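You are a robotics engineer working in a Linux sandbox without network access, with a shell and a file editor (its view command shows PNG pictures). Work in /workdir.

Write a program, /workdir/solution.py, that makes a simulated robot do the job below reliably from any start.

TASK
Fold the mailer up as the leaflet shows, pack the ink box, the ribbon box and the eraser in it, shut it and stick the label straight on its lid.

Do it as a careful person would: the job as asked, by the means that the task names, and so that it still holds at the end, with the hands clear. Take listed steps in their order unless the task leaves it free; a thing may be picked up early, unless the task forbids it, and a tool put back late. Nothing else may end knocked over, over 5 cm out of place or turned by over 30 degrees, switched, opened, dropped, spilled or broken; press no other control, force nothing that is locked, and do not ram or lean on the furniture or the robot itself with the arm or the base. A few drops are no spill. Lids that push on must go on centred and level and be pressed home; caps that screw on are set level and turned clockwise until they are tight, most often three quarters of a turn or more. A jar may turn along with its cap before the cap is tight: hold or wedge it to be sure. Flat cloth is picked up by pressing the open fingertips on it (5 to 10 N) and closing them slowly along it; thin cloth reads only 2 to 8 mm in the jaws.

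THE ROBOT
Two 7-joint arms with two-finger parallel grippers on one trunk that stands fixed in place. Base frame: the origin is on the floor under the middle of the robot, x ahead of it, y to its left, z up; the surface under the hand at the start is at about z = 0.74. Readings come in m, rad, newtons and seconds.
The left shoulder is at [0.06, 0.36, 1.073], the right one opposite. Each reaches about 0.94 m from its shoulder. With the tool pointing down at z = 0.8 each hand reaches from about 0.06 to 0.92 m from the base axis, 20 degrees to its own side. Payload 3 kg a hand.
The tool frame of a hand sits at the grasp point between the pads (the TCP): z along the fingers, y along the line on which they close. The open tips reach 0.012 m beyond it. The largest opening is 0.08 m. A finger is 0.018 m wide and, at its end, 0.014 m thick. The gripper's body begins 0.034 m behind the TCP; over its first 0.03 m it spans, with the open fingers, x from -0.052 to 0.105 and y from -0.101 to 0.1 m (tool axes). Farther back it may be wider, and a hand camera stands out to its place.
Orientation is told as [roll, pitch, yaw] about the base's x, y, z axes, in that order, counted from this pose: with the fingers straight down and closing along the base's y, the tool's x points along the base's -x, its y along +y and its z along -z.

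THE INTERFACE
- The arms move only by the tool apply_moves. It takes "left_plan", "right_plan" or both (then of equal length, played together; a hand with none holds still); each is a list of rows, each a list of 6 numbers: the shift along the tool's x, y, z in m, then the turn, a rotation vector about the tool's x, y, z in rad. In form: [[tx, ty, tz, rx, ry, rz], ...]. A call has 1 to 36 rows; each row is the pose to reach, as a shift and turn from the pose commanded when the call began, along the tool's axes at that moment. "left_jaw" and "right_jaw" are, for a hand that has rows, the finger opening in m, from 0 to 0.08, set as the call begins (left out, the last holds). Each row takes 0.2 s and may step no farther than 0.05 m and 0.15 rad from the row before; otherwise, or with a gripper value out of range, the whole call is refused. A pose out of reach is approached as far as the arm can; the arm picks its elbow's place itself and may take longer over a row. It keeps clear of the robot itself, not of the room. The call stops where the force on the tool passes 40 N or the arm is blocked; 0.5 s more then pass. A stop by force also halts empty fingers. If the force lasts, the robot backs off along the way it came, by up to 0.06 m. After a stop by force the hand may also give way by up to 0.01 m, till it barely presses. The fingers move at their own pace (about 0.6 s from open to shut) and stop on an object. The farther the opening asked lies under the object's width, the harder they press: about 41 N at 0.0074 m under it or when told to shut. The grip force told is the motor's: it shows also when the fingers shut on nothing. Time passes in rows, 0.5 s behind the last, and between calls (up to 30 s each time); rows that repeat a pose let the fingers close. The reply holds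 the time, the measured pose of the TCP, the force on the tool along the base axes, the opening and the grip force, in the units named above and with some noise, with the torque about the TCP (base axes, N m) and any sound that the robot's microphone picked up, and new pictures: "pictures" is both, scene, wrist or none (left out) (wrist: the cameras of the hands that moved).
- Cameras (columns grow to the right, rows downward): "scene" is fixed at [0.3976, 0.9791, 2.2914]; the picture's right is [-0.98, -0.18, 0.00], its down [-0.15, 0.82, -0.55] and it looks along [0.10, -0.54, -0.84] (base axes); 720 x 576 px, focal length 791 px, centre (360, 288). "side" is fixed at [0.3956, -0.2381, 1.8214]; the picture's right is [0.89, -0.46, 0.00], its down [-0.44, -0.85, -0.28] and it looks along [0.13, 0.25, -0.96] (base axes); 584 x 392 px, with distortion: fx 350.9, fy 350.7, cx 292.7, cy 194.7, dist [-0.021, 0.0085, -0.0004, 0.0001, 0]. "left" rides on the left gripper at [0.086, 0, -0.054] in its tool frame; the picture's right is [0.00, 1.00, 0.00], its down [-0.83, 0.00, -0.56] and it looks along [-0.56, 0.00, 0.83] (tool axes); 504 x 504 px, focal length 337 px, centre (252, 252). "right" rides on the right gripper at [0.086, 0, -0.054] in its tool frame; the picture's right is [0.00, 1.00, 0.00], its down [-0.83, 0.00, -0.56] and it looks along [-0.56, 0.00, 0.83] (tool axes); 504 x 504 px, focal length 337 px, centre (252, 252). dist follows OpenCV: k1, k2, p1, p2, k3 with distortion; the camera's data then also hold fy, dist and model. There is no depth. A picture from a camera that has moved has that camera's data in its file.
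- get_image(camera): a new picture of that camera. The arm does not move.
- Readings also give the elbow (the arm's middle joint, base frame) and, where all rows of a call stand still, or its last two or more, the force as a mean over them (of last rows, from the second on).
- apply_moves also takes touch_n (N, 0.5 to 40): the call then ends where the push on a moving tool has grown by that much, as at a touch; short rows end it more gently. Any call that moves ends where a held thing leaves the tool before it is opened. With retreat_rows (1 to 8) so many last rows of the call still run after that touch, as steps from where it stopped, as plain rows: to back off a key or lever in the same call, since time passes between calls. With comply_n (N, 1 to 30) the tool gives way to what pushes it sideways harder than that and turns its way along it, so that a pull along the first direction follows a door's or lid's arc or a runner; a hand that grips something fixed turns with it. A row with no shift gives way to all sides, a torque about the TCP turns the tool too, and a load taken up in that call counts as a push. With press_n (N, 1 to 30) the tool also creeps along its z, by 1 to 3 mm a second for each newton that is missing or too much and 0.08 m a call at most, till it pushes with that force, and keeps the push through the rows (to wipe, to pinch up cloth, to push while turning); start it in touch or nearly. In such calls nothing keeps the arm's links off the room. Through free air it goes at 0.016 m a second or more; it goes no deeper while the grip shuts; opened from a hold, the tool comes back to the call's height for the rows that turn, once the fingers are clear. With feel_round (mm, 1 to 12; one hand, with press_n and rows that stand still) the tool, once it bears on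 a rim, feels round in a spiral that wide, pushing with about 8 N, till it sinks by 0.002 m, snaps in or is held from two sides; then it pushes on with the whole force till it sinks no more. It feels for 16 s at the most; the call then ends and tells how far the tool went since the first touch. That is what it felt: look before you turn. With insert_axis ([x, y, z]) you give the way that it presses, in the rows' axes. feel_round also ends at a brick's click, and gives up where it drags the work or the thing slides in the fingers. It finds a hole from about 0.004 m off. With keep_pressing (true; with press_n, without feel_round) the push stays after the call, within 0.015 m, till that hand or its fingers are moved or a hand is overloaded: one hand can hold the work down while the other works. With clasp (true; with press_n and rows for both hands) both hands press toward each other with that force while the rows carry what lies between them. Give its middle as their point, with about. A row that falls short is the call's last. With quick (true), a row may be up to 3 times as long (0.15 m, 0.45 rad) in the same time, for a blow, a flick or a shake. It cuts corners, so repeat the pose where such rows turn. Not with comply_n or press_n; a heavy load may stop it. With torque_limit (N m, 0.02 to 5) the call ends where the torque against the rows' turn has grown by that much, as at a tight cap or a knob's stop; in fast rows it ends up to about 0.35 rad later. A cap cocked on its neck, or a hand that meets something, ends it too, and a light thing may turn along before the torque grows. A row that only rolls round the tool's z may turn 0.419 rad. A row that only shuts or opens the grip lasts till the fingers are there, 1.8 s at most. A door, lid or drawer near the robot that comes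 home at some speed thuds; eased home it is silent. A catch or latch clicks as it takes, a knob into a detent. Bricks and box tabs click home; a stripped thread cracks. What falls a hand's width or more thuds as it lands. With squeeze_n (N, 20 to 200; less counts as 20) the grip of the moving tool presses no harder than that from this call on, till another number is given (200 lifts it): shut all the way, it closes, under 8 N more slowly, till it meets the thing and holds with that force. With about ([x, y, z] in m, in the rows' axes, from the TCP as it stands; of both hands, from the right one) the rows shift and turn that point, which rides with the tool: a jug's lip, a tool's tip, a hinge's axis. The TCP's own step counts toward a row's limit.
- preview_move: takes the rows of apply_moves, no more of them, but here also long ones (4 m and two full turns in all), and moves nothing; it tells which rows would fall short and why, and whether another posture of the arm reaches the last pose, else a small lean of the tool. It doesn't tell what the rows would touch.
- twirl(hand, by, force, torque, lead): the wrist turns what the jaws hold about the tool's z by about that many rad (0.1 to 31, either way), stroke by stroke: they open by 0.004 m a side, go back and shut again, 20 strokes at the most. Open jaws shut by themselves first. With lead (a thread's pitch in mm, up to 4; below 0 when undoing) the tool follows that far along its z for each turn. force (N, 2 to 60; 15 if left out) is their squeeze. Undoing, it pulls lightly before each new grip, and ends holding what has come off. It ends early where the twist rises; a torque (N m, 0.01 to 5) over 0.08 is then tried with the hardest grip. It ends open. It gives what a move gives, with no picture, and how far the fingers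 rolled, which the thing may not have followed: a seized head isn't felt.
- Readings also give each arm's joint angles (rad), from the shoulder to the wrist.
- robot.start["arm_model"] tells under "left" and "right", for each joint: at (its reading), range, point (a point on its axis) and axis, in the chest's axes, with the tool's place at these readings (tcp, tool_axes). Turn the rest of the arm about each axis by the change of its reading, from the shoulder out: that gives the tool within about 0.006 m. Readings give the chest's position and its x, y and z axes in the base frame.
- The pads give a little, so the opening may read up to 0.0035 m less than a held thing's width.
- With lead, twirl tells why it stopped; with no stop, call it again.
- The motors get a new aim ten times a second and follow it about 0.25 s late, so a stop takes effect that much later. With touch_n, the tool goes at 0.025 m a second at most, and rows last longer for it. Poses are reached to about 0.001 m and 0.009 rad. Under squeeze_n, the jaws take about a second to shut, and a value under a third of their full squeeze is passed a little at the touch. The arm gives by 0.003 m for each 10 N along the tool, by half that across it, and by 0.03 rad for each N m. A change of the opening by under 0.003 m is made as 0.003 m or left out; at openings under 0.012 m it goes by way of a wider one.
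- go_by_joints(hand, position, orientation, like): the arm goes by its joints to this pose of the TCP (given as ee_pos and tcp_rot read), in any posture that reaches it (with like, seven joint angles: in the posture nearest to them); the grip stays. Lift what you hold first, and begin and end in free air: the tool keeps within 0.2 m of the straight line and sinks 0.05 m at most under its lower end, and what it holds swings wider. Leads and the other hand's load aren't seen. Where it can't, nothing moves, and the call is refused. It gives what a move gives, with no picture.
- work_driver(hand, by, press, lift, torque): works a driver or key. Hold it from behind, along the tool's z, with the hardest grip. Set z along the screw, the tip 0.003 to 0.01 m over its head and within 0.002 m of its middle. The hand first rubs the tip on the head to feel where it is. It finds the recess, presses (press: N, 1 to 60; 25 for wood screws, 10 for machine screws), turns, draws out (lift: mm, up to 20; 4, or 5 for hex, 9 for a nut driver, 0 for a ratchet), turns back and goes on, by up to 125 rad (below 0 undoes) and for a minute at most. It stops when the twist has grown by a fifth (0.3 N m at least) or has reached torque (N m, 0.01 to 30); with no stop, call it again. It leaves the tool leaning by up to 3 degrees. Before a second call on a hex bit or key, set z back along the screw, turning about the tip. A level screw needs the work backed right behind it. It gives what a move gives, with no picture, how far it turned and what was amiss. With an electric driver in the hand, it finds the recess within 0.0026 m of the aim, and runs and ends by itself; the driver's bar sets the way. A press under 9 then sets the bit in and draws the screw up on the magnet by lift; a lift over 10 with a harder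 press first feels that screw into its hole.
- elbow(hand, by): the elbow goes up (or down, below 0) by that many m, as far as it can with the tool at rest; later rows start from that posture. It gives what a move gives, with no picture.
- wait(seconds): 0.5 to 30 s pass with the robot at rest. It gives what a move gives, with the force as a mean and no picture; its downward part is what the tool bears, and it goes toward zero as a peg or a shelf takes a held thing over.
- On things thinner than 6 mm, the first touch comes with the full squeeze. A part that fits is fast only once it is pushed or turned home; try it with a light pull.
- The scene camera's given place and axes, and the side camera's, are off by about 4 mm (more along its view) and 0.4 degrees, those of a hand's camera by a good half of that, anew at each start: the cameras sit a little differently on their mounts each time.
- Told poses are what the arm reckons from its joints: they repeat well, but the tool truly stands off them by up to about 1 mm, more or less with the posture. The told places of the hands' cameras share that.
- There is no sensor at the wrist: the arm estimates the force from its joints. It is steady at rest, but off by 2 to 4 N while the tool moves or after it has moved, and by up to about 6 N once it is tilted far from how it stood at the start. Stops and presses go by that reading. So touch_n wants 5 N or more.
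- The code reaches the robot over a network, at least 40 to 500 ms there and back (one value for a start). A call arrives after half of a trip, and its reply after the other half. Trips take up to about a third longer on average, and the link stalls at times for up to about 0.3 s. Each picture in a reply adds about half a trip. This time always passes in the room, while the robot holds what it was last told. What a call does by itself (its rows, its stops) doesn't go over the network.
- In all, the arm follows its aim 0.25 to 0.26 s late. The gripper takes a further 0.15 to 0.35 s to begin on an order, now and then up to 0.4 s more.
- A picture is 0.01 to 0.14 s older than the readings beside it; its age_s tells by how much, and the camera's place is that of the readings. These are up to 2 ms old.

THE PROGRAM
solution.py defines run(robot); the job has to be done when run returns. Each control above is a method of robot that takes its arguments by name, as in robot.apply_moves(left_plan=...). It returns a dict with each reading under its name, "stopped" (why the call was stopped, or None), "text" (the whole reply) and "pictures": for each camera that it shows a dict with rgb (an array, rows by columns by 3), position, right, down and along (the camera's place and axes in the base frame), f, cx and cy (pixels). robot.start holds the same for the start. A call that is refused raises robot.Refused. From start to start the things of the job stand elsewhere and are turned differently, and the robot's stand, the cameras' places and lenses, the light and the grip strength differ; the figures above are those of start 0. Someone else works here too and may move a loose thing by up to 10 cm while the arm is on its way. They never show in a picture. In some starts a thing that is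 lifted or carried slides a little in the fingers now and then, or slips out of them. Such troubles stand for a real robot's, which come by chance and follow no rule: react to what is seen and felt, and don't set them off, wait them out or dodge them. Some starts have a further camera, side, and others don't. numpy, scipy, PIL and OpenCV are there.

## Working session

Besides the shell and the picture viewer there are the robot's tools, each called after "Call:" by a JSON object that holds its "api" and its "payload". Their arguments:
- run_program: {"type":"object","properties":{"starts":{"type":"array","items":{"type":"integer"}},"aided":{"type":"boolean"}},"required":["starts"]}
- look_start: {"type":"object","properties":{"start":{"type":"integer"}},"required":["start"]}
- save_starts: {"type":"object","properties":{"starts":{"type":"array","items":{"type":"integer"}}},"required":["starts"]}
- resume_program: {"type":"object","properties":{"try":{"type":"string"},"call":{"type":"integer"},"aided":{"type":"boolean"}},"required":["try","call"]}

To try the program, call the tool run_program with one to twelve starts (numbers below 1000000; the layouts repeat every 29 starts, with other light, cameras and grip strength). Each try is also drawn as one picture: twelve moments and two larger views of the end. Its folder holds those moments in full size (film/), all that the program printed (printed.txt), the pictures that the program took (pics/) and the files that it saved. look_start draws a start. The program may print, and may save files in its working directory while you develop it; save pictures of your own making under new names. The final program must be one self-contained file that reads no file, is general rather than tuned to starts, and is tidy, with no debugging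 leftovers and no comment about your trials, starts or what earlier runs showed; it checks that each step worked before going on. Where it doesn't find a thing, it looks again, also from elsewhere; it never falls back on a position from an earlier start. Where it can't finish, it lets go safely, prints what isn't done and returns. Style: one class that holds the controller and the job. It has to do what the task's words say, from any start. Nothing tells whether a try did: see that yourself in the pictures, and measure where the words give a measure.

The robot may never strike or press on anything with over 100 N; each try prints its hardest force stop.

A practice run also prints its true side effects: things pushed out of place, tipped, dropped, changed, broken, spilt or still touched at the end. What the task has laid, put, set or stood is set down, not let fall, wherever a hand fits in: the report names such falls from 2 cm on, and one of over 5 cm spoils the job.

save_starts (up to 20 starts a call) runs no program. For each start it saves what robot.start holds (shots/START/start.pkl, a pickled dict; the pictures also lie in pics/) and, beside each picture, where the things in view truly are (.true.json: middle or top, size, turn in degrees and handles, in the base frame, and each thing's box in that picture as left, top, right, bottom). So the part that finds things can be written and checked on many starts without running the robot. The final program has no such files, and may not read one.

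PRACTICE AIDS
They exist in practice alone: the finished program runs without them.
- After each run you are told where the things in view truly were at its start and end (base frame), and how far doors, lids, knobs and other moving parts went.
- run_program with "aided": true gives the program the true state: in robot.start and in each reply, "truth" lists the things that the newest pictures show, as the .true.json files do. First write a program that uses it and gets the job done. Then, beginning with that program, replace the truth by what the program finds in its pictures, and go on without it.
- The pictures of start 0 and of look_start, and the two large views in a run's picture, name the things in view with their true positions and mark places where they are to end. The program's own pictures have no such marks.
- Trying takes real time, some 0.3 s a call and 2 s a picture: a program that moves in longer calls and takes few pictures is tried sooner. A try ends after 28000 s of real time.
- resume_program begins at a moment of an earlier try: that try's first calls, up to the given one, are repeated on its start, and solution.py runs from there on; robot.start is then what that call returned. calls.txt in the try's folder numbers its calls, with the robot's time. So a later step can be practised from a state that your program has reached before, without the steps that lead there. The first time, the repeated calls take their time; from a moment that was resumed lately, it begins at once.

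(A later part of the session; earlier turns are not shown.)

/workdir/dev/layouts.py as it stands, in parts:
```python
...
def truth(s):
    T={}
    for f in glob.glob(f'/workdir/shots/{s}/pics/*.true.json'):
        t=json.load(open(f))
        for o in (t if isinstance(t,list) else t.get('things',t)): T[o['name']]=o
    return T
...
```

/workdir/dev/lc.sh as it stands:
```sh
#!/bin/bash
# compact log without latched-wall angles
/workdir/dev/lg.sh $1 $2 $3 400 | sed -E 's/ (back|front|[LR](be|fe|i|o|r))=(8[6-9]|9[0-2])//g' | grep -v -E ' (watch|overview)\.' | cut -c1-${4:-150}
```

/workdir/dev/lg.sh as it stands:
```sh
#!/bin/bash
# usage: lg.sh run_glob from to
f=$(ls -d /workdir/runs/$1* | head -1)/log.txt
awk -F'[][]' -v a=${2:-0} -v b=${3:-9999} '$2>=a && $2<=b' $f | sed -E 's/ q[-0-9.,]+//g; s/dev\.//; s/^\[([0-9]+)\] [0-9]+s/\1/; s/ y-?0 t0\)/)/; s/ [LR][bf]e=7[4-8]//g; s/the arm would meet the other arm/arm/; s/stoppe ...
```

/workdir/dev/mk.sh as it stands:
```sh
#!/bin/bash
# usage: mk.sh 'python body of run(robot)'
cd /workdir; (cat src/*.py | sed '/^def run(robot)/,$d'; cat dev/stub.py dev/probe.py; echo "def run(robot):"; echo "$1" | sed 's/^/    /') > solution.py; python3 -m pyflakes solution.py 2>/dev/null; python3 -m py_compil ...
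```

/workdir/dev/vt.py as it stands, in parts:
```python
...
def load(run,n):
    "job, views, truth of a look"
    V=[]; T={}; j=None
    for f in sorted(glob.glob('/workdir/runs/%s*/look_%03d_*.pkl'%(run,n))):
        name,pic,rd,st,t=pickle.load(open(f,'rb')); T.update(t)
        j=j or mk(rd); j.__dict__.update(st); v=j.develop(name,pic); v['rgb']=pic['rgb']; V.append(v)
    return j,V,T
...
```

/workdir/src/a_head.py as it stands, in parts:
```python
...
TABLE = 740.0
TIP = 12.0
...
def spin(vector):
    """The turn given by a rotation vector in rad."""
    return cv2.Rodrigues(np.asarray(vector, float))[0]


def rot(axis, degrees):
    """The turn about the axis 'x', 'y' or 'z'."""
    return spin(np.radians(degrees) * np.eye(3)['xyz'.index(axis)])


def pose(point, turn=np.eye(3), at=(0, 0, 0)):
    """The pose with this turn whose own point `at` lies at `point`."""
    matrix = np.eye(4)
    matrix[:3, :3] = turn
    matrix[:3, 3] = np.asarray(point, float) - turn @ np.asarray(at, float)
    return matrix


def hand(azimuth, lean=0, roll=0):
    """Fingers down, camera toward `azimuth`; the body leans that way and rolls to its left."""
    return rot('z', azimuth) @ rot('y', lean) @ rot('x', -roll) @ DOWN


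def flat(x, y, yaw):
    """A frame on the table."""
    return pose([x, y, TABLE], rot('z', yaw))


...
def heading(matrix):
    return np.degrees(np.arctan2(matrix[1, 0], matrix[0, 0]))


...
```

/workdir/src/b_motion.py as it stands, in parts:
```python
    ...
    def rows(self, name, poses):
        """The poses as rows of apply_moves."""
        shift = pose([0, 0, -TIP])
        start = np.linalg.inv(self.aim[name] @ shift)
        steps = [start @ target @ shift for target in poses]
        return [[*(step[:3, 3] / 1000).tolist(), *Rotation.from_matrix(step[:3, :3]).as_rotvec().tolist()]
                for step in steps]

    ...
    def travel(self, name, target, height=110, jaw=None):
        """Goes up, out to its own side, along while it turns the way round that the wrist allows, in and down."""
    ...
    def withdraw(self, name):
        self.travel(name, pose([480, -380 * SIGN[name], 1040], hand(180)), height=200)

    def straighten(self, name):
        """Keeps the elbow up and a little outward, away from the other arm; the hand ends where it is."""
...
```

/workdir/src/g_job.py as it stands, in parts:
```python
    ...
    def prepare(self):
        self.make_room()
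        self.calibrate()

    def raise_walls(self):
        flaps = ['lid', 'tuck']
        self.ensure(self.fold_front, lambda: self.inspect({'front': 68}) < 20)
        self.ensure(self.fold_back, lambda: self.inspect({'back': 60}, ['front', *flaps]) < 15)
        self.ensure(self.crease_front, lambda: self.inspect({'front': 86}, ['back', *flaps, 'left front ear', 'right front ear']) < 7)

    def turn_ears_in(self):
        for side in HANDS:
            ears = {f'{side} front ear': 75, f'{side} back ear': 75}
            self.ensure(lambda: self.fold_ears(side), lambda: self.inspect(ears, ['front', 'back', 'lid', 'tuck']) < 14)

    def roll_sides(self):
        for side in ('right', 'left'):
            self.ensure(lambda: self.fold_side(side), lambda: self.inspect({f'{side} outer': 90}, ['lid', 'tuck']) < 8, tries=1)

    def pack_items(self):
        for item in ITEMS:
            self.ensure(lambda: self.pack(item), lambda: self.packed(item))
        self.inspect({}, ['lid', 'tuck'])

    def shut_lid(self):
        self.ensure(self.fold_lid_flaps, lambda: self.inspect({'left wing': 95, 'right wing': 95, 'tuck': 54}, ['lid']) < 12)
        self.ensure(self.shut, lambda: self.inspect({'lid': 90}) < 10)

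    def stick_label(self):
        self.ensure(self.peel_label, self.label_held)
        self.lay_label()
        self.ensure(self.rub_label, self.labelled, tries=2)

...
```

```bash
cd /workdir; for r in 099_start0 099_start25 099_start8 099_start4; do echo == $r; dev/lc.sh $r 0 999 170 | grep -B2 -A0 -E 'fold_tuck'; done; grep -E '^\[(470|471|472)\]' runs/099_start2/log.txt | cut -c1-200; grep -E 'fold_tuck' runs/099_start0/log.txt | cut -c1-120; ls runs/099_start2/ runs/099_start2/film
```

```text
== 099_start0
428 shut_lid.fold_lid_flaps R(65.9,-50.8,28.0) F(1,-0,2) o29.6 M(0,4,2 y3 t0) Lw=172 lid=-2
429 shut_lid.fold_lid_flaps R(120.0,-70.1,110.0) F(-0,-1,-1) o29.6 M(1,4,2 y3 t0) Lw=172 lid=-2 tuck=-1
430 fold_lid_flaps.fold_tuck R(15.0,100.9,196.8) F(1,-1,0) o39.5 M(1,4,2 y3 t0) Lw=172 lid=-2 tuck=-1
431 fold_lid_flaps.fold_tuck R(15.6,47.4,161.4) F(1,1,6) o39.5 M(-1,3,1 y1 t0) Lw=172 tuck=86
432 fold_lid_flaps.fold_tuck R(14.5,40.0,148.6) F(0,-1,7) o39.5 M(-1,3,1 y1 t0) Lw=172 tuck=108
433 fold_lid_flaps.fold_tuck R(15.3,34.4,223.3) F(0,-1,1) o39.5 M(1,4,2 y3 t0) Lw=172 lid=-1 tuck=55
== 099_start25
475 shut_lid.fold_lid_flaps R(66.0,-50.6,27.3) F(1,3,1) o29.7 M(2,3,2 y2 t0) Lw=172 lid=-2
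476 shut_lid.fold_lid_flaps R(120.0,-70.4,109.7) F(2,1,0) o29.7 M(2,4,2 y2 t0) Lw=172 lid=-2 tuck=-1
477 fold_lid_flaps.fold_tuck R(14.3,101.0,195.7) F(-0,1,-1) o39.6 M(2,4,2 y3 t0) Lw=172 lid=-2 Rw=-1 tuck=-1
478 fold_lid_flaps.fold_tuck R(15.5,48.0,161.4) F(2,2,4) o39.3 M(1,2,1 y1 t0) Lw=172 Rw=-1 tuck=87
479 fold_lid_flaps.fold_tuck R(14.4,40.8,148.8) F(-1,3,6) o39.3 M(1,2,1 y1 t0) Lw=172 Rw=-1 tuck=109
480 fold_lid_flaps.fold_tuck R(14.2,33.4,223.3) F(-0,2,-0) o39.6 M(2,4,2 y2 t0) Lw=172 lid=-1 tuck=55
== 099_start8
453 shut_lid.fold_lid_flaps R(65.9,-51.3,28.0) F(-0,1,-1) o29.7 M(1,2,1 y1 t0) Lw=172 lid=-2
454 shut_lid.fold_lid_flaps R(120.0,-70.2,110.1) F(-2,-0,0) o29.7 M(1,2,1 y2 t0) Lw=172 lid=-2 tuck=-1
455 fold_lid_flaps.fold_tuck R(14.4,101.1,197.3) F(-1,0,0) o39.8 M(1,2,1 y2 t0) Lw=172 lid=-2 tuck=-1
456 fold_lid_flaps.fold_tuck R(15.5,47.0,161.1) F(2,0,4) o39.8 M(0,1,1 y1 t0) Lw=172 tuck=86
457 fold_lid_flaps.fold_tuck R(13.9,40.0,149.4) F(-1,2,4) o39.5 M(0,1,1 y1 t0) Lw=172 tuck=108
458 fold_lid_flaps.fold_tuck R(15.2,34.1,223.7) F(-0,0,-0) o39.8 M(1,1,1 y1 t0) Lw=172 lid=-1 tuck=55
== 099_start4
511 shut_lid.fold_lid_flaps R(66.2,-51.7,28.6) F(2,0,-0) o29.8 M(1,2,1 y1 t0) Lw=172 lid=-4
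512 shut_lid.fold_lid_flaps R(120.3,-70.8,110.2) F(2,1,-0) o29.8 M(1,3,1 y1 t0) Lw=172 lid=-3 tuck=-1
513 fold_lid_flaps.fold_tuck R(14.9,100.5,196.5) F(1,-0,-0) o39.7 M(1,4,1 y1 t0) Lw=172 lid=-2 tuck=-1
514 fold_lid_flaps.fold_tuck R(15.1,47.0,161.6) F(1,1,6) o39.4 M(-0,4,1) Lw=172 lid=1 tuck=85
515 fold_lid_flaps.fold_tuck R(14.6,39.9,147.9) F(-0,3,6) o39.4 M(-0,4,1) Lw=172 lid=1 tuck=109
516 fold_lid_flaps.fold_tuck R(15.1,33.3,223.5) F(0,0,-1) o39.7 M(-0,5,1 y1 t0) Lw=172 tuck=55
[470] 1049s fold_lid_flaps.fold_tuck R(14.6,100.4,195.8) F(0,1,-0) o39.8 q0.1,-0.0,0.8 M(2,-1,1 y1 t0) back=91 Lbe=89 Lfe=89 Li=90 Lo=90 Lr=89 Lw=172 lid=-5 tuck=-1
[471] 1053s fold_lid_flaps.fold_tuck R(13.9,47.2,163.0) F(-0,4,9) o39.2 q0.1,-0.0,0.7 M(-2,6,2 y-5 t0) back=91 Lbe=89 Lfe=89 Li=90 Lo=90 Lr=89 Lw=172 lid=10 tuck=63
[472] 1054s fold_lid_flaps.fold_tuck R(13.2,43.0,156.2) F(1,8,19) o38.9 q0.1,-0.0,0.7 M(-2,6,1 y-5 t0) back=91 Lbe=89 Lfe=89 Li=90 Lo=90 Lr=89 Lw=172 lid=12 tuck=82
[430] 896s fold_lid_flaps.fold_tuck R(15.0,100.9,196.8) F(1,-1,0) o39.5 q0.3,-0.2,1.0 M(1,4,2 y3 t0) back=91 Lbe=89 Lfe=
[431] 898s fold_lid_flaps.fold_tuck R(15.6,47.4,161.4) F(1,1,6) o39.5 q0.2,-0.1,0.8 M(-1,3,1 y1 t0) back=91 Lbe=89 Lfe=8
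[432] 900s fold_lid_flaps.fold_tuck R(14.5,40.0,148.6) F(0,-1,7) o39.5 q0.2,-0.2,0.8 M(-1,3,1 y1 t0) back=91 Lbe=89 Lfe=
[433] 902s fold_lid_flaps.fold_tuck R(15.3,34.4,223.3) F(0,-1,1) o39.5 q0.3,-0.1,0.9 M(1,4,2 y3 t0) back=91 front=90 Lbe
runs/099_start2/:
calls.txt
film
film.png
log.txt
look_005_left.pkl
look_005_right.pkl
look_010_left.pkl
look_010_right.pkl
look_016_right.pkl
look_030_left.pkl
look_030_right.pkl
look_036_left.pkl
look_036_right.pkl
look_042_left.pkl
look_042_right.pkl
look_054_left.pkl
look_054_right.pkl
look_059_left.pkl
look_059_right.pkl
look_066_left.pkl
look_066_right.pkl
look_080_left.pkl
look_080_right.pkl
look_085_left.pkl
look_085_right.pkl
look_091_left.pkl
look_095_left.pkl
look_101_right.pkl
look_105_right.pkl
look_111_left.pkl
look_111_right.pkl
look_141_left.pkl
look_141_right.pkl
look_172_left.pkl
look_172_right.pkl
look_213_left.pkl
look_213_right.pkl
look_237_left.pkl
look_237_right.pkl
look_260_left.pkl
look_260_right.pkl
look_284_left.pkl
look_284_right.pkl
look_341_left.pkl
look_341_right.pkl
look_390_left.pkl
look_390_right.pkl
look_395_left.pkl
look_408_left.pkl
look_412_left.pkl
look_426_left.pkl
look_432_right.pkl
look_444_right.pkl
look_449_left.pkl
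look_449_right.pkl
look_490_left.pkl
look_490_right.pkl
look_531_left.pkl
look_531_right.pkl
look_547_left.pkl
look_547_right.pkl
look_574_left.pkl
look_574_right.pkl
look_599_left.pkl
look_599_right.pkl
look_624_left.pkl
look_624_right.pkl
marks.txt
pics
printed.txt
solution.py
state_10.pkl
state_111.pkl
state_141.pkl
state_172.pkl
state_213.pkl
state_237.pkl
state_260.pkl
state_284.pkl
state_334.pkl
state_341.pkl
state_36.pkl
state_384.pkl
state_390.pkl
state_408.pkl
state_426.pkl
state_444.pkl
state_449.pkl
state_490.pkl
state_531.pkl
state_547.pkl
state_574.pkl
state_59.pkl
state_599.pkl
state_624.pkl
state_85.pkl

runs/099_start2/film:
00_0s.png
01_40s.png
02_91s.png
03_139s.png
04_227s.png
05_318s.png
06_490s.png
07_679s.png
08_842s.png
09_986s.png
10_1214s.png
11_1380s.png
```

```bash
cd /workdir; cat dev/fk.py dev/layouts.py; grep -E '^\[(50[6-9]|51[0-3])\]' runs/099_start8/log.txt | cut -c1-100,200-520; grep -E '^\[(56[6-9]|570)\]' runs/099_start4/log.txt | sed -E 's/M\(.*\| /| /' | cut -c1-520; grep -E 'peel_label|label_held|lay_label' runs/099_start0/log.txt | cut -c1-100
```

```text
import pickle,numpy as np,json,sys
from scipy.spatial.transform import Rotation as Rot
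def fk(m,q):
    R=np.eye(3); t=np.zeros(3); P=[]
    for p0,a0,at,a in zip(m['point'],m['axis'],m['at'],q):
        p=R@np.array(p0)+t; ax=R@np.array(a0); P.append((p,ax))
        Q=Rot.from_rotvec(ax*(a-at)).as_matrix(); R=Q@R; t=Q@(t-p)+p
    return P,R@np.array(m['tcp'])+t,R
if __name__=='__main__':
    s=pickle.load(open('/workdir/shots/16/start.pkl','rb')); n,ql,qr=json.loads(open(sys.argv[1]).readlines()[-1])
    for h,q in(('left',ql),('right',qr)):
        m=s['arm_model'][h]; P,t,R=fk(m,q); print(h,[np.round(p+s['chest position'],2).tolist() for p,a in P[2:]],np.round(t+s['chest position'],3))
import json,glob,numpy as np,pickle
def truth(s):
    T={}
    for f in glob.glob(f'/workdir/shots/{s}/pics/*.true.json'):
        t=json.load(open(f))
        for o in (t if isinstance(t,list) else t.get('things',t)): T[o['name']]=o
    return T
if __name__=='__main__':
    for s in range(29):
        T=truth(s); f=lambda n:('%.2f %5.2f %4d'%(*T[n]['centre'][:2],T[n]['yaw']) if n in T else '      -        ')
        print('%2d'%s,'M',f('mailer'),'|F',f('label feeder'),'|Lf',f('leaflet'),'|i',f('ink box'),'|r',f('ribbon box'),'|e',f('eraser'),[n for n in T if not n.startswith('mailer') and n not in('label feeder','leaflet','ink box','ribbon box','eraser','label')])
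    print(truth(16)['leaflet'])
[506] 1056s find_label.travel R(353.0,152.6,209.7) F(-1,3,-1) o80.0 q0.2,-0.0,1.3 M(0,-1,1 y0 t0) LA
[507] 1057s find_label.look R(353.0,152.6,209.7) F(-1,3,-1) o80.0 q0.2,-0.0,1.3 M(0,-1,1 y0 t0) LAB(
[508] 1061s peel_label.travel R(376.6,112.6,149.6) F(-1,3,-1) o20.3 q0.4,-0.2,0.7 M(0,-1,1 y0 t0) LA
[509] 1062s peel_label.travel R(376.9,112.9,149.7) F(-1,3,-1) o20.3 q0.4,-0.2,0.7 M(0,-1,1 y0 t0) LA
[510] 1064s peel_label.reach R(379.4,106.2,131.0) F(-0,0,3) o20.3 q0.9,-0.0,-0.5 M(0,-1,1 y0 t0) LAB
[511] 1066s peel_label.settle R(380.4,105.3,113.9) F(0,-1,2) o20.3 q0.9,0.0,-0.6 M(0,-1,1 y0 t0) LABapproached as far as the arm can: row 2 (row 2: joint 6 at its end (1 is at the shoulder); short by 0.017 m and 0.0 rad)
[512] 1068s recover.let_go R(380.0,105.3,113.9) F(-0,-1,2) o40.3 q0.9,0.0,-0.6 M(0,-1,1 y0 t0) LAB(0
[513] 1069s recover.let_go R(379.9,105.6,183.9) F(1,-1,1) o40.3 q1.1,-0.1,-0.4 M(0,-1,1 y0 t0) LAB(0
[566] 1186s straighten.swing R(391.5,-76.4,150.4) F(2,2,1) o19.8 q1.0,0.9,0.8 M(-0,-1,1 y-0 t0) LAB(0,-1,0 y0 t0) Lbe=89 Lo=90 Lr=88 Rbe=89 Rfe=89 Ri=91 Ro=90 Rr=88 Rw=89
[567] 1187s peel_label.travel R(392.5,-76.9,149.3) F(1,1,0) o19.8 q1.0,0.9,0.8 M(-0,-1,1 y-0 t0) LAB(0,-1,0 y0 t0) Lbe=89 Lo=90 Lr=88 Rbe=89 Rfe=89 Ri=91 Ro=90 Rr=88 Rw=89
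[568] 1188s peel_label.reach R(392.3,-76.7,145.1) F(1,0,1) o19.8 q1.4,1.5,1.5 | right hand out of reach, approached as far as the arm can: row 2 (row 2: joint 4 at its end (1 is at the shoulder); short by 0.005 m and 0.087 rad)
[569] 1191s reach.swing R(392.8,-81.1,129.9) F(1,1,1) o19.8 q0.1,2.2,-0.0 M(-0,-1,1 y-0 t0) LAB(0,-1,0 y0 t0) Lbe=89 Lo=90 Lr=88 Rbe=89 Rfe=89 Ri=91 Ro=90 Rr=88 Rw=89
[570] 1193s peel_label.settle R(391.7,-81.9,105.1) F(0,-0,-1) o19.8 q0.8,2.3,0.2 | right hand out of reach, approached as far as the arm can: row 2 (row 2: joint 4, 7 at its end (1 is at the shoulder); short by 0.008 m and 0.0 rad)
[480] 1000s peel_label.travel R(328.3,75.1,150.4) F(2,-1,2) o20.3 q0.1,-0.1,0.7 M(-1,-1,1 y-0 t0) LA
[481] 1001s peel_label.travel R(328.1,75.1,150.3) F(1,-1,2) o20.3 q0.1,-0.1,0.7 M(-1,-1,1 y-0 t0) LA
[482] 1004s peel_label.reach R(325.7,70.1,129.6) F(-0,-1,2) o20.3 q-0.3,-1.8,0.4 M(-1,-1,1 y-0 t0) L
[483] 1005s peel_label.settle R(324.1,66.0,79.1) F(-1,0,1) o20.3 q-0.3,-2.0,0.4 M(-1,-1,1 y-0 t0) LA
[484] 1008s stick_label.peel_label R(336.5,91.7,67.8) F(-0,1,2) o20.3 q-0.3,-2.0,0.4 M(-1,-1,1 y-0 t
[485] 1010s stick_label.peel_label R(337.1,92.6,69.8) F(2,1,5) o0.3 q-0.3,-2.0,0.4 M(-1,-1,1 y-0 t0)
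[486] 1015s stick_label.peel_label R(324.4,69.1,159.8) F(-1,-0,0) o0.3 q-0.3,-1.7,0.4 M(-1,-1,1 y-0 
[487] 1018s label_held.reach R(20.2,-20.9,165.5) F(-0,-0,1) o0.3 q0.0,-1.6,0.5 M(-1,-1,1 y-0 t0) LAB
[488] 1019s label_held.settle R(20.4,-10.5,130.6) F(-2,-1,1) o0.3 q-0.1,-1.7,0.5 M(-1,-1,1 y-0 t0) L
[492] 1029s label_held.look L(18.9,88.0,240.3) F(1,-2,2) o80.1 q0.2,0.0,1.2 M(-1,-1,1 y-0 t0) LAB(22
[493] 1031s stick_label.lay_label L(20.1,75.0,128.9) F(2,-1,1) o20.3 q0.3,0.1,1.5 M(-1,-1,1 y-0 t0) 
[494] 1036s stick_label.lay_label R(17.5,-24.8,72.3) F(-2,1,2) o0.3 q-0.0,-1.8,0.5 M(-1,-1,1 y-0 t0)
[495] 1038s stick_label.lay_label L(19.8,27.3,69.8) F(1,-0,-1) o20.3 q0.2,0.1,1.3 M(-1,-1,1 y-0 t0) 
[498] 1043s lay_label.nudge R(17.8,-24.9,74.0) F(-1,1,1) o6.8 q-0.0,-1.8,0.5 M(-1,-1,1 y-0 t0) LAB(-
[499] 1046s stick_label.lay_label R(17.3,-72.9,104.7) F(-1,-1,1) o6.8 q0.0,-1.7,0.6 M(-1,-1,1 y-0 t0
[500] 1047s lay_label.lift L(20.7,27.1,67.1) F(1,-2,-1) o20.3 q0.3,0.1,1.3 M(-1,-1,1 y-0 t0) LAB(-3,
[502] 1052s lay_label.reach R(229.9,-50.4,190.9) F(-1,-0,1) o6.8 q-0.1,-0.0,0.7 M(-1,-1,1 y-0 t0) LA
```

```bash
cd /workdir; cat > dev/ik.py <<'EOF'
import sys,pickle,numpy as np
sys.path.insert(0,'/workdir/dev')
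exec(open('/workdir/src/a_head.py').read().split('class MailerJob')[0])
from layouts import truth
S=pickle.load(open('/workdir/shots/16/start.pkl','rb'))
def model(h):
    m=S['arm_model'][h]; return np.array(m['point'])*1e3+[0,0,1073],np.array(m['axis']),np.array(m['at']),np.array(m['range']),np.array(m['tcp'])*1e3+[0,0,1073],np.array(m['tool_axes'])
def fkj(M,q):
    P,A,at,rg,tcp,ax=M; R=np.eye(3); t=np.zeros(3); ps=[];as_=[]
    for p0,a0,z,a in zip(P,A,at,q):
        p=R@p0+t; u=R@a0; ps.append(p); as_.append(u); Q=spin(u*(a-z)); R=Q@R; t=Q@(t-p)+p
    Rt=R@ax.T; pt=R@tcp+t+TIP*Rt[:,2]; ps=np.array(ps); as_=np.array(as_)
    return pose(pt,Rt),np.r_[np.cross(as_,pt-ps).T/300,as_.T],ps
def ik(M,T,q,iters=60,pref=None,gain=0.3):
    rg=M[3]; q=np.array(q,float)
    for i in range(iters):
        F,J,ps=fkj(M,q); e=np.r_[(T-F)[:3,3]/300,Rotation.from_matrix(T[:3,:3]@F[:3,:3].T).as_rotvec()]
        Ji=J.T@np.linalg.inv(J@J.T+1e-4*np.eye(6))
        g=np.exp(-(q-rg[:,0])/0.25)-np.exp(-(rg[:,1]-q)/0.25); g[2]-=0.05*q[2]
        if pref is not None: g=pref-q
        d=Ji@e+(gain*(np.eye(7)-Ji@J)@g if i<iters-6 else 0); d*=min(1,0.4/abs(d).max()); q=np.clip(q+d,rg[:,0],rg[:,1])
    return q,np.linalg.norm(e),min((q-rg[:,0]).min(),(rg[:,1]-q).min()),ps
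def lab(s):
    T=truth(s); t=T['label feeder']; l=T.get('label'); return pose(np.array(l['centre'])*1e3,rot('z',t['yaw']+90))
if __name__=='__main__':
    M=model('right'); print(M[3].round(2).tolist()); print(fkj(M,M[2])[0].round(2))
    for s in range(29):
        L=lab(s); o='%2d (%d,%d) %4d'%(s,L[0,3],L[1,3],heading(L))
        for az,slant in((0,45),(180,45),(0,30),(180,30)):
            T=L@pose([0,-50,0],rot('x',slant)@hand(az))
            o+=' ||'
            for q5 in(-2.3,2.3):
                best=(-1,None)
                for q7 in(-2.5,-.8,1):
                    for q3 in(-.6,.6):
                        q,e,m,ps=ik(M,T,[-q3,.2,q3,2,q5,.4,q7],40)
                        if e<.003 and m>best[0] and q[4]*q5>0: best=(m,q)
                o+=' %.2f[%4.1f %4.1f %4.1f]'%(best[0],best[1][2],best[1][4],best[1][6]) if best[1] is not None else ' '*20
        print(o)
EOF
python3 - <<'EOF'
exec(open('/workdir/src/a_head.py').read().split('class MailerJob')[0])
print(hand(0,0,-45).round(2)); print((rot('x',45)@hand(0)).round(2))
EOF
time python3 dev/ik.py
```

```text
[[ 1.    0.    0.  ]
 [ 0.   -0.71  0.71]
 [ 0.   -0.71 -0.71]]
[[ 1.    0.    0.  ]
 [ 0.   -0.71  0.71]
 [ 0.   -0.71 -0.71]]
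[[-2.86, 2.86], [-1.73, 1.73], [-2.86, 2.86], [0.1, 3.04], [-2.86, 2.86], [-0.58, 3.12], [-3.65, 2.08]]
[[-1.0000e+00  0.0000e+00  0.0000e+00  6.5373e+02]
 [ 0.0000e+00  1.0000e+00  0.0000e+00 -2.4639e+02]
 [-0.0000e+00  0.0000e+00 -1.0000e+00  1.0283e+03]
 [ 0.0000e+00  0.0000e+00  0.0000e+00  1.0000e+00]]
 0 (637,-274)  -25 || 0.67[ 1.0 -0.3 -2.9]                     || 0.67[ 1.0 -0.3  0.2] 0.84[-0.4  1.6 -0.9] || 0.73[ 0.9 -0.3 -2.7] 0.54[ 0.8  0.2 -3.1] || 0.73[ 0.9 -0.3  0.4] 0.85[-0.6  1.4 -0.7]
 1 (531,-258)  -31 || 0.35[ 0.9 -0.5 -2.7] 0.33[ 1.2  2.2  1.0] || 0.42[ 0.9 -1.0  0.9] 0.50[ 0.6  1.7 -1.2] || 0.34[ 0.9 -0.3 -2.6] 0.34[ 1.1  0.3 -3.1] || 0.35[ 0.9 -0.4  0.6] 0.51[-0.3  1.6 -0.8]
 2 (375,-295)    2 || 0.27[-2.0 -0.8 -3.1] 0.29[-0.7  1.2  1.8] ||                     0.32[-0.7  1.2 -1.4] || 0.18[-1.9 -0.7 -3.0] 0.11[-0.7  1.1  2.0] ||                     0.23[-0.6  1.1 -1.2]Traceback (most recent call last):
  File "/workdir/dev/ik.py", line 28, in <module>
    L=lab(s); o='%2d (%d,%d) %4d'%(s,L[0,3],L[1,3],heading(L))
  File "/workdir/dev/ik.py", line 24, in lab
    T=truth(s); t=T['label feeder']; l=T.get('label'); return pose(np.array(l['centre'])*1e3,rot('z',t['yaw']+90))
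                  ~^^^^^^^^^^^^^^^^
KeyError: 'label feeder'

real	0m6.414s
user	0m5.069s
sys	0m0.133s
```

```bash
cd /workdir; python3 - <<'EOF'
s=open('dev/ik.py').read()
s=s.replace("T=truth(s); t=T['label feeder']; l=T.get('label'); return pose(np.array(l['centre'])*1e3,rot('z',t['yaw']+90))","""T=truth(s); t=T.get('label feeder'); l=T.get('label')
    if t is None: return None
    R=rot('z',t['yaw']); return pose(np.array(l['centre'])*1e3 if l else [*(np.array(t['centre'])*1e3+R@[0,-30,0])[:2],799],R)""")
s=s.replace("L=lab(s); o=","L=lab(s)\n        if L is None: print(s,'?'); continue\n        o=")
open('dev/ik.py','w').write(s)
EOF
time python3 dev/ik.py | tail -29
```

```text
 0 (637,-274) -115 || 0.75[-0.3 -2.0  1.1] 0.61[-0.9  2.2 -2.3] || 0.77[-0.5 -2.0 -2.0] 0.60[-0.9  2.2  0.8] || 0.75[ 0.5 -1.7  0.5] 0.53[-0.7  1.2 -1.7] || 0.76[ 0.3 -1.7 -2.6] 0.28[-0.3  2.2  0.3]
 1 (531,-258) -121 || 0.48[-0.3 -1.8  1.2] 0.46[-0.8  2.1 -2.0] || 0.50[-0.8 -1.8 -1.9] 0.45[-0.8  2.2  1.0] || 0.50[-0.4 -1.6  0.9] 0.50[-0.9  1.5 -1.6] || 0.50[-0.4 -1.6 -2.3] 0.33[-0.6  2.4  0.4]
 2 (375,-295)  -88 ||                                         ||                                         || 0.04[-0.9 -2.8  1.4] 0.02[ 1.9  2.6 -2.9] || 0.04[-0.8 -2.8 -1.7] 0.04[ 1.9  2.7  0.1]
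3 ?
 4 (380,-369)  -82 ||                                         ||                                         || 0.04[-1.9 -2.7 -0.1] 0.03[ 0.4  2.8  1.7] || 0.05[-1.9 -2.7 -3.1] 0.05[ 1.0  2.8 -1.4]
 5 (559,-169)  -73 || 0.18[ 1.1 -2.7  0.5] 0.20[-1.2  2.7 -3.1] || 0.16[ 1.0 -2.7 -2.5] 0.15[-1.1  2.7 -0.2] || 0.59[ 0.7 -2.3  0.4] 0.57[-1.0  2.2 -3.1] || 0.55[ 0.6 -2.3 -2.7] 0.50[-0.7  2.4 -0.3]
 6 (484,-345) -122 || 0.29[-0.4 -2.1  1.4] 0.41[-1.0  2.4 -2.1] || 0.30[-0.6 -2.1 -1.8] 0.42[-1.0  2.4  1.0] || 0.36[-0.5 -2.0  1.1] 0.45[-0.9  2.3 -2.5] || 0.45[-1.0 -2.3 -1.7] 0.46[-0.9  2.3  0.6]
7 ?
 8 (631,-239)  -61 || 0.33[ 1.1 -2.5 -0.3] 0.28[-1.2  2.5 -3.4] || 0.21[ 1.0 -2.7 -3.2] 0.42[-0.6  2.4 -0.9] || 0.64[ 0.7 -2.1 -0.3] 0.30[ 0.5  2.6  1.7] || 0.52[ 0.5 -2.3 -3.1] 0.76[-0.4  2.0 -0.5]
 9 (545,-303)  -92 || 0.15[ 1.0 -2.7  0.9] 0.15[-1.1  2.7 -2.9] || 0.12[ 0.9 -2.7 -2.1] 0.12[-1.1  2.7  0.1] || 0.50[ 0.7 -2.4  0.7] 0.47[-1.1  2.3 -3.0] || 0.47[ 0.6 -2.4 -2.4] 0.45[-1.0  2.4 -0.1]
10 (693,-199) -119 || 0.98[-0.2 -1.5  0.8] 0.54[-1.0  1.0 -1.0] || 0.98[-0.3 -1.5 -2.3] 0.10[-0.5  2.4  0.4] || 1.01[ 0.6 -1.5  0.5] 0.75[-0.8  0.6 -0.9] || 0.95[ 0.5 -1.5 -2.7]                    
11 (698,-284) -116 || 0.93[-0.2 -1.9  1.0] 0.56[-0.9  2.0 -2.2] || 0.93[-0.3 -1.9 -2.2] 0.48[-0.8  2.1  0.7] || 0.93[ 0.5 -1.6  0.4] 0.61[-0.7  1.0 -1.5] || 0.89[ 0.5 -1.6 -2.8] 0.63[-0.9  1.3  1.4]
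12 (500,-293)  -63 || 0.20[ 1.0 -2.7 -0.6] 0.29[-0.2  2.6  1.8] || 0.05[ 1.1 -2.8 -3.4] 0.29[-0.5  2.6 -1.3] || 0.42[ 1.1 -2.4 -0.2] 0.28[ 0.4  2.6  1.8] || 0.33[ 1.0 -2.5 -3.1] 0.41[-0.3  2.4 -1.0]
13 (553,-317) -121 || 0.50[-0.4 -2.0  1.2] 0.58[-1.0  2.3 -2.2] || 0.56[-1.0 -2.1 -1.6] 0.56[-1.0  2.3  0.9] || 0.54[-0.4 -1.8  0.9] 0.46[-0.7  2.1 -2.5] || 0.55[-0.6 -1.8 -2.2] 0.46[-0.7  2.1  0.7]
14 (549,-191) -124 || 0.62[-0.2 -1.5  1.1] 0.13[-0.6  2.3 -2.3] || 0.62[-0.3 -1.5 -2.1] 0.13[-0.6  2.3  0.8] || 0.63[ 0.6 -1.5  0.8] 0.58[-1.0  1.0 -1.0] || 0.63[ 0.6 -1.5 -2.4] 0.12[-0.4  2.5  0.4]
15 (681,-296) -111 || 0.71[-0.2 -2.2  1.1] 0.57[-1.0  2.3 -2.5] || 0.72[ 0.3 -2.1 -2.2] 0.55[-1.0  2.3  0.6] || 0.86[ 0.4 -1.7  0.4] 0.52[-0.6  1.3 -1.9] || 0.86[ 0.5 -1.7 -2.8] 0.64[-0.7  1.5  1.1]
16 (652,-262)  -79 || 0.24[ 1.0 -2.6  0.2] 0.29[-1.2  2.6 -3.2] || 0.22[ 1.0 -2.6 -2.8] 0.23[-1.0  2.6 -0.5] || 0.75[ 0.6 -2.1  0.1] 0.50[-0.8  2.0 -3.1] || 0.66[ 0.4 -2.2 -2.9] 0.75[-0.5  2.1 -0.2]
17 (530,-310)  -90 || 0.10[ 1.1 -2.8  0.8] 0.12[-1.1  2.7 -3.0] || 0.07[ 1.0 -2.8 -2.2] 0.08[-1.1  2.8 -0.0] || 0.43[ 0.8 -2.4  0.7] 0.41[-1.1  2.3 -3.1] || 0.40[ 0.8 -2.5 -2.4] 0.42[-1.0  2.4 -0.2]
18 (535,-394)  -76 || 0.22[ 1.1 -2.6 -0.5] 0.28[-0.1  2.6  1.8] || 0.09[ 1.1 -2.8 -3.3] 0.33[-0.6  2.5 -1.2] || 0.51[ 1.0 -2.4 -0.2] 0.32[-1.3  2.2 -3.3] || 0.37[ 0.9 -2.5 -3.1] 0.50[-0.3  2.3 -0.9]
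19 (645,-428)  -75 || 0.40[ 1.1 -2.5 -0.5] 0.37[ 0.5  2.5  1.7] || 0.22[ 1.0 -2.6 -3.3] 0.54[-0.6  2.3 -0.9] || 0.54[ 0.6 -2.0 -0.4] 0.38[ 0.6  2.5  1.7] || 0.45[ 0.4 -2.3 -3.1] 0.76[-0.5  1.9 -0.5]
20 (510,-316)  -57 || 0.36[ 1.0 -2.5 -0.8] 0.40[ 0.9  2.4  1.5] || 0.17[ 1.0 -2.3  1.9] 0.36[ 0.5  2.3 -1.4] || 0.50[ 1.0 -2.3 -0.4] 0.41[ 0.8  2.5  1.6] || 0.31[ 0.9 -2.6 -3.2] 0.47[ 0.6  2.2 -1.2]
21 (481,-416)  -74 || 0.26[ 1.0 -2.6 -0.7] 0.27[ 0.6  2.5  1.7] || 0.14[ 0.9 -2.4  1.9] 0.26[ 0.4  2.5 -1.4] || 0.40[ 1.0 -2.4 -0.3] 0.35[ 0.8  2.5  1.7] || 0.29[ 1.0 -2.6 -3.2] 0.38[ 0.4  2.4 -1.2]
22 (377,-411)  -88 ||                                         ||                                         || 0.05[-1.9 -2.7 -0.1] 0.07[ 0.4  2.8  1.7] || 0.07[-1.9 -2.8 -2.9] 0.08[ 0.7  2.8 -1.4]
23 (545,-194) -108 || 0.55[-0.3 -2.0  1.2] 0.61[-0.9  2.3 -2.2] || 0.55[-0.4 -2.0 -1.9] 0.59[-0.9  2.3  0.9] || 0.58[-0.3 -1.7  0.8] 0.47[-0.7  1.7 -2.0] || 0.59[-0.5 -1.7 -2.3] 0.38[-0.6  2.1  0.6]
24 (518,-308)  -70 || 0.15[ 1.1 -2.7 -0.4] 0.17[-1.2  2.7 -3.4] || 0.06[ 1.1 -2.8 -3.3] 0.19[-0.6  2.7 -1.2] || 0.45[ 1.0 -2.4 -0.0] 0.31[-1.3  2.2 -3.3] || 0.37[ 1.0 -2.5 -3.0] 0.45[-0.5  2.4 -0.9]
25 (593,-371)  -55 || 0.61[ 0.9 -2.2 -0.9] 0.61[ 1.1  2.2  1.4] || 0.30[ 1.1 -2.0  1.8] 0.62[ 0.5  2.0 -1.2] || 0.40[ 0.6 -1.0 -1.7] 0.35[ 1.0  2.3  1.4] || 0.40[ 0.6 -0.9  1.4] 0.64[ 0.4  1.7 -0.8]
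26 (522,-169)  -93 || 0.48[-0.2 -2.4  1.3] 0.36[-1.1  2.5 -2.5] || 0.49[-0.3 -2.4 -1.8] 0.34[-1.1  2.5  0.6] || 0.58[-0.2 -2.1  1.0] 0.61[-0.9  2.2 -2.7] || 0.59[-0.4 -2.2 -2.1] 0.59[-0.9  2.3  0.4]
27 (487,-239) -107 || 0.34[-0.3 -2.2  1.3] 0.45[-1.0  2.4 -2.2] || 0.34[-0.3 -2.2 -1.8] 0.42[-1.0  2.4  0.9] || 0.41[-0.4 -2.0  1.1] 0.50[-0.9  2.3 -2.5] || 0.42[-0.4 -2.0 -2.1] 0.51[-0.9  2.3  0.6]
28 (573,-256) -122 || 0.60[-0.3 -1.8  1.1] 0.37[-0.8  2.0 -2.0] || 0.60[-0.4 -1.8 -2.0] 0.37[-0.8  2.2  1.0] || 0.61[ 0.5 -1.6  0.7] 0.55[-0.8  1.1 -1.3] || 0.61[ 0.4 -1.6 -2.4] 0.24[-0.4  2.3  0.4]
real	0m35.535s
user	0m33.156s
sys	0m0.178s
```

```bash
cd /workdir; python3 - <<'EOF' > /tmp/labs.txt
import sys; sys.path.insert(0,'dev')
from ik import *
print([(s,round(L[0,3]),round(L[1,3]),round(heading(L))) for s in range(29) for L in [lab(s)] if L is not None])
EOF
cat > dev/probe.py <<EOF
ALL=['prepare()','raise_walls()','turn_ears_in()','roll_sides()','pack_items()','shut_lid()','stick_label()']
LABS=$(cat /tmp/labs.txt)
def scan(j):
    def ok(path):
        t=j.robot.r.preview_move(right_plan=j.rows('right',path))['text']
        m=re.search(r'row (\d+): (joint [\d, ]+|\w+ \w+ \w+)',t)
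        if not j.grey.get('p') and m: j.grey['p']=1; print(t[:700])
        return '.' if 'short by' not in t else m.group(1)+':'+m.group(2).replace('joint','').replace(' ','').replace(',','')[:3] if m else '?'
    R={}
    j.withdraw('left')
    for az in (0,180):
        home=pose([560,-300,TABLE+230],hand(az-90)); j.travel('right',home,height=230); j.straighten('right')
        for s,x,y,yaw in LABS:
            L=pose([x,y,799],rot('z',yaw)); R.setdefault(s,'%2d %d %d %4d'%(s,x,y,yaw)); R[s]+=' |'
            for lean in ((0,-15,-30,-45) if az==0 else (0,-15,-30)):
                G=rot('x',36)@hand(az,lean); P=lambda y,z:L@pose([0,y,z-59],G)
                path=[pose(home[:3,3],L[:3,:3]@G),P(-55,170),P(-58,55),P(-24,70),P(-52,170),pose(home[:3,3],L[:3,:3]@G),home]
                R[s]+=' %-5s'%ok(path)
        for x,y in((350,130),(490,20),(480,110),(360,20)):
            B=flat(x,y,-90); k=(x,y); R.setdefault(k,'box %d %d     '%k); R[k]+=' |'
            for lean in ((0,-15,-30,-45) if az==0 else (0,-15,-30)):
                G=rot('x',49)@hand(az,lean); P=lambda y,z:B@pose([20,y,z],G)
                R[k]+=' %-5s'%ok([pose(home[:3,3],rot('z',-120)@G),P(-20,165),P(-25,68),P(-75,100),home])
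    print('\n'.join(R.values()))
EOF
dev/mk.sh 'dev(robot,[scan])'
```

```text
(no output)
```

Call:
{"api": "run_program", "payload": {"starts": [16], "aided": true}}

```text
start 16: the program ran to its end; ended at 35 s after 225 calls; force stops 0; side effects: none; picture: runs/100_start16/film.png
truly, at the start (base frame, m): mailer middle [0.454, -0.014, 0.741], turned -85.0 degrees; ink box middle [0.584, 0.256, 0.749], turned -146.0 degrees; mailer inside top [0.458, -0.014, 0.743], turned -85.0 degrees; ribbon box middle [0.611, 0.391, 0.748], turned 67.0 degrees; eraser middle [0.57, -0.343, 0.748], turned -16.0 degrees; label middle [0.652, -0.262, 0.799], turned -79.0 degrees; label feeder middle [0.689, -0.254, 0.775], turned -79.0 degrees; mailer right lid wing middle [0.621, -0.103, 0.741], turned to 0.0 degrees (shut 90.0, open 0.0); mailer right back ear middle [0.542, -0.12, 0.741], turned to 0.0 degrees (shut 90.0, open 0.0); mailer right inner wall middle [0.469, -0.198, 0.741], turned to -0.0 degrees (shut 90.0, open 0.0); mailer left lid wing middle [0.604, 0.101, 0.741], turned to 0.0 degrees (shut 90.0, open 0.0); mailer right wall top middle [0.467, -0.168, 0.741], turned to -0.0 degrees (shut 90.0, open 0.0); leaflet middle [0.882, -0.057, 0.873], turned -95.0 degrees; mailer left back ear middle [0.523, 0.104, 0.741], turned to 0.0 degrees (shut 90.0, open 0.0); mailer right outer wall middle [0.464, -0.136, 0.741], turned to -0.0 degrees (shut 90.0, open 0.0); mailer left inner wall middle [0.439, 0.17, 0.741], turned to -0.0 degrees (shut 90.0, open 0.0)
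truly, at the end (base frame, m): mailer middle [0.454, -0.014, 0.741], turned -85.0 degrees; ink box middle [0.584, 0.256, 0.749], turned -146.0 degrees; mailer inside top [0.458, -0.014, 0.743], turned -85.0 degrees; ribbon box middle [0.611, 0.391, 0.748], turned 67.0 degrees; eraser middle [0.57, -0.343, 0.748], turned -16.0 degrees; label middle [0.652, -0.262, 0.799], turned -79.0 degrees; label feeder middle [0.689, -0.254, 0.775], turned -79.0 degrees; mailer right inner wall middle [0.469, -0.198, 0.741], turned to -0.0 degrees (shut 90.0, open 0.0); mailer right wall top middle [0.467, -0.168, 0.741], turned to -0.0 degrees (shut 90.0, open 0.0); mailer right back ear middle [0.542, -0.12, 0.741], turned to 0.0 degrees (shut 90.0, open 0.0); mailer right outer wall middle [0.464, -0.136, 0.741], turned to -0.0 degrees (shut 90.0, open 0.0); mailer right lid wing middle [0.621, -0.103, 0.741], turned to 0.0 degrees (shut 90.0, open 0.0); mailer right front ear middle [0.385, -0.133, 0.741], turned to -0.0 degrees (shut 90.0, open 0.0); mailer left inner wall middle [0.439, 0.17, 0.741], turned to -0.0 degrees (shut 90.0, open 0.0); mailer back wall middle [0.534, -0.008, 0.741], turned to -0.0 degrees (shut 90.0, open 0.0); mailer lid middle [0.612, -0.001, 0.741], turned to -0.0 degrees (shut 90.0, open 0.0)
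truly, parts that move: mailer right lid wing turns from 90 (shut) to 0 (open) degrees: 0 at the start, 0 to 0 on the way, 0 at the end; mailer right back ear turns from 90 (shut) to 0 (open) degrees: 0 at the start, 0 to 0 on the way, 0 at the end; mailer right inner wall turns from 90 (shut) to 0 (open) degrees: -0 at the start, -0 to -0 on the way, -0 at the end; mailer left lid wing turns from 90 (shut) to 0 (open) degrees: 0 at the start, 0 to 0 on the way, 0 at the end; mailer right wall top turns from 90 (shut) to 0 (open) degrees: -0 at the start, -0 to -0 on the way, -0 at the end; mailer left back ear turns from 90 (shut) to 0 (open) degrees: 0 at the start, 0 to 0 on the way, 0 at the end; mailer right outer wall turns from 90 (shut) to 0 (open) degrees: -0 at the start, -0 to -0 on the way, -0 at the end; mailer left inner wall turns from 90 (shut) to 0 (open) degrees: -0 at the start, -0 to -0 on the way, -0 at the end
right hand would fall short: row 3, 7 (row 3: the arm would meet the robot's body; short by 0.103 m and 0.0 rad; another posture of the arm reaches the last pose)
 0 637 -274 -115 | .     .     .     .     | .     .     .    
 1 531 -258 -121 | .     .     .     .     | .     .     .    
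 2 375 -295  -88 | 3:the 2:the 2:4   .     | 3:the 2:the 2:the
 4 380 -369  -82 | 2:47  2:the 2:the 2:4   | 3:the 2:the 2:4  
 5 559 -169  -73 | .     .     .     .     | .     .     .    
 6 484 -345 -122 | .     .     .     .     | .     .     .    
 8 631 -239  -61 | .     .     .     .     | .     .     .    
 9 545 -303  -92 | .     .     .     .     | .     .     .    
10 693 -199 -120 | .     .     .     .     | .     .     .    
11 698 -284 -116 | .     .     .     .     | .     .     .    
12 500 -293  -63 | .     .     .     .     | .     .     .    
13 553 -317 -121 | .     .     .     .     | .     .     .    
14 549 -191 -124 | .     .     .     .     | .     .     .    
15 681 -296 -111 | .     .     .     .     | .     .     .    
16 652 -262  -79 | .     .     .     .     | .     .     .    
17 530 -310  -90 | .     .     .     .     | .     .     .    
18 535 -394  -76 | .     .     .     .     | .     .     .    
19 645 -428  -75 | .     .     .     .     | .     .     .    
20 510 -316  -57 | .     .     .     .     | .     .     .    
21 481 -416  -74 | .     .     .     .     | .     .     .    
22 377 -411  -88 | 3:the 2:the 2:4   2:4   | 3:the 2:the 2:4  
23 545 -194 -108 | .     .     .     .     | .     .     .    
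24 518 -308  -70 | .     .     .     .     | .     .     .    
25 593 -371  -55 | .     .     .     .     | .     .     .    
26 522 -169  -93 | .     .     .     .     | .     .     .    
27 487 -239 -107 | .     .     .     .     | .     .     .    
28 573 -256 -122 | .     .     .     .     | .     .     .    
box 350 130      | .     .     2:the .     | 2:the .     3:the
box 490 20      | .     .     .     .     | .     .     .    
box 480 110      | .     .     .     .     | 4:the .     .    
box 360 20      | .     .     .     .     | 4:7   3:67  3:the
```

```bash
cd /workdir; python3 - <<'EOF'
s=open('dev/probe.py').read()
s=s[:s.index("    R={}")]+'''    R={}
    j.withdraw('left')
    leans=(-50,-35,-20,0,20,35,50)
    for az in (0,180):
        home=pose([560,-300,TABLE+230],hand(az-90)); j.travel('right',home,height=230); j.straighten('right')
        for s,x,y,yaw in LABS:
          if x<400:
            for slant in (15,25,35):
              L=pose([x,y,799],rot('z',yaw)); k=(s,slant); R.setdefault(k,'%2d %d'%k); R[k]+=' |'
              for lean in leans:
                G=rot('x',slant)@hand(az,lean if az==0 else -lean); P=lambda y,z:L@pose([0,y,z-59],G)
                path=[P(150,150),P(-20,125),P(-40,80),P(-30,56),P(-38,100),P(-34,150),P(150,170),home]
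                R[k]+=' %-5s'%ok(path)
    print('lean (+ outward)',leans); print('\\n'.join(R.values()))
'''
s=s.replace("j.grey['p']=1; print(t[:700])","j.grey['p']=1")
open('dev/probe.py','w').write(s)
EOF
dev/mk.sh 'dev(robot,[scan])'
```

```text
(no output)
```

Call:
{"api": "run_program", "payload": {"starts": [16], "aided": true}}

```text
start 16: the program ran to its end; ended at 28 s after 134 calls; force stops 0; side effects: none; picture: runs/101_start16/film.png
truly, at the start (base frame, m): mailer middle [0.454, -0.014, 0.741], turned -85.0 degrees; ink box middle [0.584, 0.256, 0.749], turned -146.0 degrees; mailer inside top [0.458, -0.014, 0.743], turned -85.0 degrees; ribbon box middle [0.611, 0.391, 0.748], turned 67.0 degrees; eraser middle [0.57, -0.343, 0.748], turned -16.0 degrees; label middle [0.652, -0.262, 0.799], turned -79.0 degrees; label feeder middle [0.689, -0.254, 0.775], turned -79.0 degrees; mailer right lid wing middle [0.621, -0.103, 0.741], turned to 0.0 degrees (shut 90.0, open 0.0); mailer right back ear middle [0.542, -0.12, 0.741], turned to 0.0 degrees (shut 90.0, open 0.0); mailer right inner wall middle [0.469, -0.198, 0.741], turned to -0.0 degrees (shut 90.0, open 0.0); mailer left lid wing middle [0.604, 0.101, 0.741], turned to 0.0 degrees (shut 90.0, open 0.0); mailer right wall top middle [0.467, -0.168, 0.741], turned to -0.0 degrees (shut 90.0, open 0.0); leaflet middle [0.882, -0.057, 0.873], turned -95.0 degrees; mailer left back ear middle [0.523, 0.104, 0.741], turned to 0.0 degrees (shut 90.0, open 0.0); mailer right outer wall middle [0.464, -0.136, 0.741], turned to -0.0 degrees (shut 90.0, open 0.0); mailer left inner wall middle [0.439, 0.17, 0.741], turned to -0.0 degrees (shut 90.0, open 0.0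)
truly, at the end (base frame, m): mailer middle [0.454, -0.014, 0.741], turned -85.0 degrees; ink box middle [0.584, 0.256, 0.749], turned -146.0 degrees; mailer inside top [0.458, -0.014, 0.743], turned -85.0 degrees; ribbon box middle [0.611, 0.391, 0.748], turned 67.0 degrees; eraser middle [0.57, -0.343, 0.748], turned -16.0 degrees; label middle [0.652, -0.262, 0.799], turned -79.0 degrees; label feeder middle [0.689, -0.254, 0.775], turned -79.0 degrees; mailer right inner wall middle [0.469, -0.198, 0.741], turned to -0.0 degrees (shut 90.0, open 0.0); mailer right wall top middle [0.467, -0.168, 0.741], turned to -0.0 degrees (shut 90.0, open 0.0); mailer right back ear middle [0.542, -0.12, 0.741], turned to 0.0 degrees (shut 90.0, open 0.0); mailer right outer wall middle [0.464, -0.136, 0.741], turned to -0.0 degrees (shut 90.0, open 0.0); mailer right lid wing middle [0.621, -0.103, 0.741], turned to 0.0 degrees (shut 90.0, open 0.0); mailer right front ear middle [0.385, -0.133, 0.741], turned to -0.0 degrees (shut 90.0, open 0.0); mailer left inner wall middle [0.439, 0.17, 0.741], turned to -0.0 degrees (shut 90.0, open 0.0); mailer back wall middle [0.534, -0.008, 0.741], turned to -0.0 degrees (shut 90.0, open 0.0); mailer lid middle [0.612, -0.001, 0.741], turned to -0.0 degrees (shut 90.0, open 0.0)
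truly, parts that move: mailer right lid wing turns from 90 (shut) to 0 (open) degrees: 0 at the start, 0 to 0 on the way, 0 at the end; mailer right back ear turns from 90 (shut) to 0 (open) degrees: 0 at the start, 0 to 0 on the way, 0 at the end; mailer right inner wall turns from 90 (shut) to 0 (open) degrees: -0 at the start, -0 to -0 on the way, -0 at the end; mailer left lid wing turns from 90 (shut) to 0 (open) degrees: 0 at the start, 0 to 0 on the way, 0 at the end; mailer right wall top turns from 90 (shut) to 0 (open) degrees: -0 at the start, -0 to -0 on the way, -0 at the end; mailer left back ear turns from 90 (shut) to 0 (open) degrees: 0 at the start, 0 to 0 on the way, 0 at the end; mailer right outer wall turns from 90 (shut) to 0 (open) degrees: -0 at the start, -0 to -0 on the way, -0 at the end; mailer left inner wall turns from 90 (shut) to 0 (open) degrees: -0 at the start, -0 to -0 on the way, -0 at the end
lean (+ outward) (-50, -35, -20, 0, 20, 35, 50)
 2 15 | .     .     .     2:4   2:4   5:4   .     | .     .     .     2:4   2:4   5:4   .    
 2 25 | .     .     2:4   8:56  8:67  2:4   .     | .     .     2:4   3:the 8:56  2:4   .    
 2 35 | .     6:24  2:4   2:34  2:47  2:4   6:47  | 7:the 6:24  8:36  2:the 3:the 5:the 6:4  
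 4 15 | .     5:4   2:4   2:4   .     .     .     | .     5:4   2:4   2:4   .     .     .    
 4 25 | 6:24  2:4   8:6   8:67  2:4   .     .     | 6:24  2:4   2:4   8:6   2:4   .     .    
 4 35 | 6:4   2:4   5:the 2:46  2:47  6:4   .     | 6:4   2:46  2:46  8:the 8:6   6:4   .    
22 15 | .     5:4   2:4   2:4   .     .     .     | .     5:4   2:4   2:4   .     .     .    
22 25 | 6:4   8:67  8:6   8:67  4:7   .     .     | 6:24  8:56  2:4   8:56  5:4   .     .    
22 35 | 6:4   2:4   6:the 2:46  2:47  .     .     | 6:4   2:46  2:46  .     8:56  .     .
```

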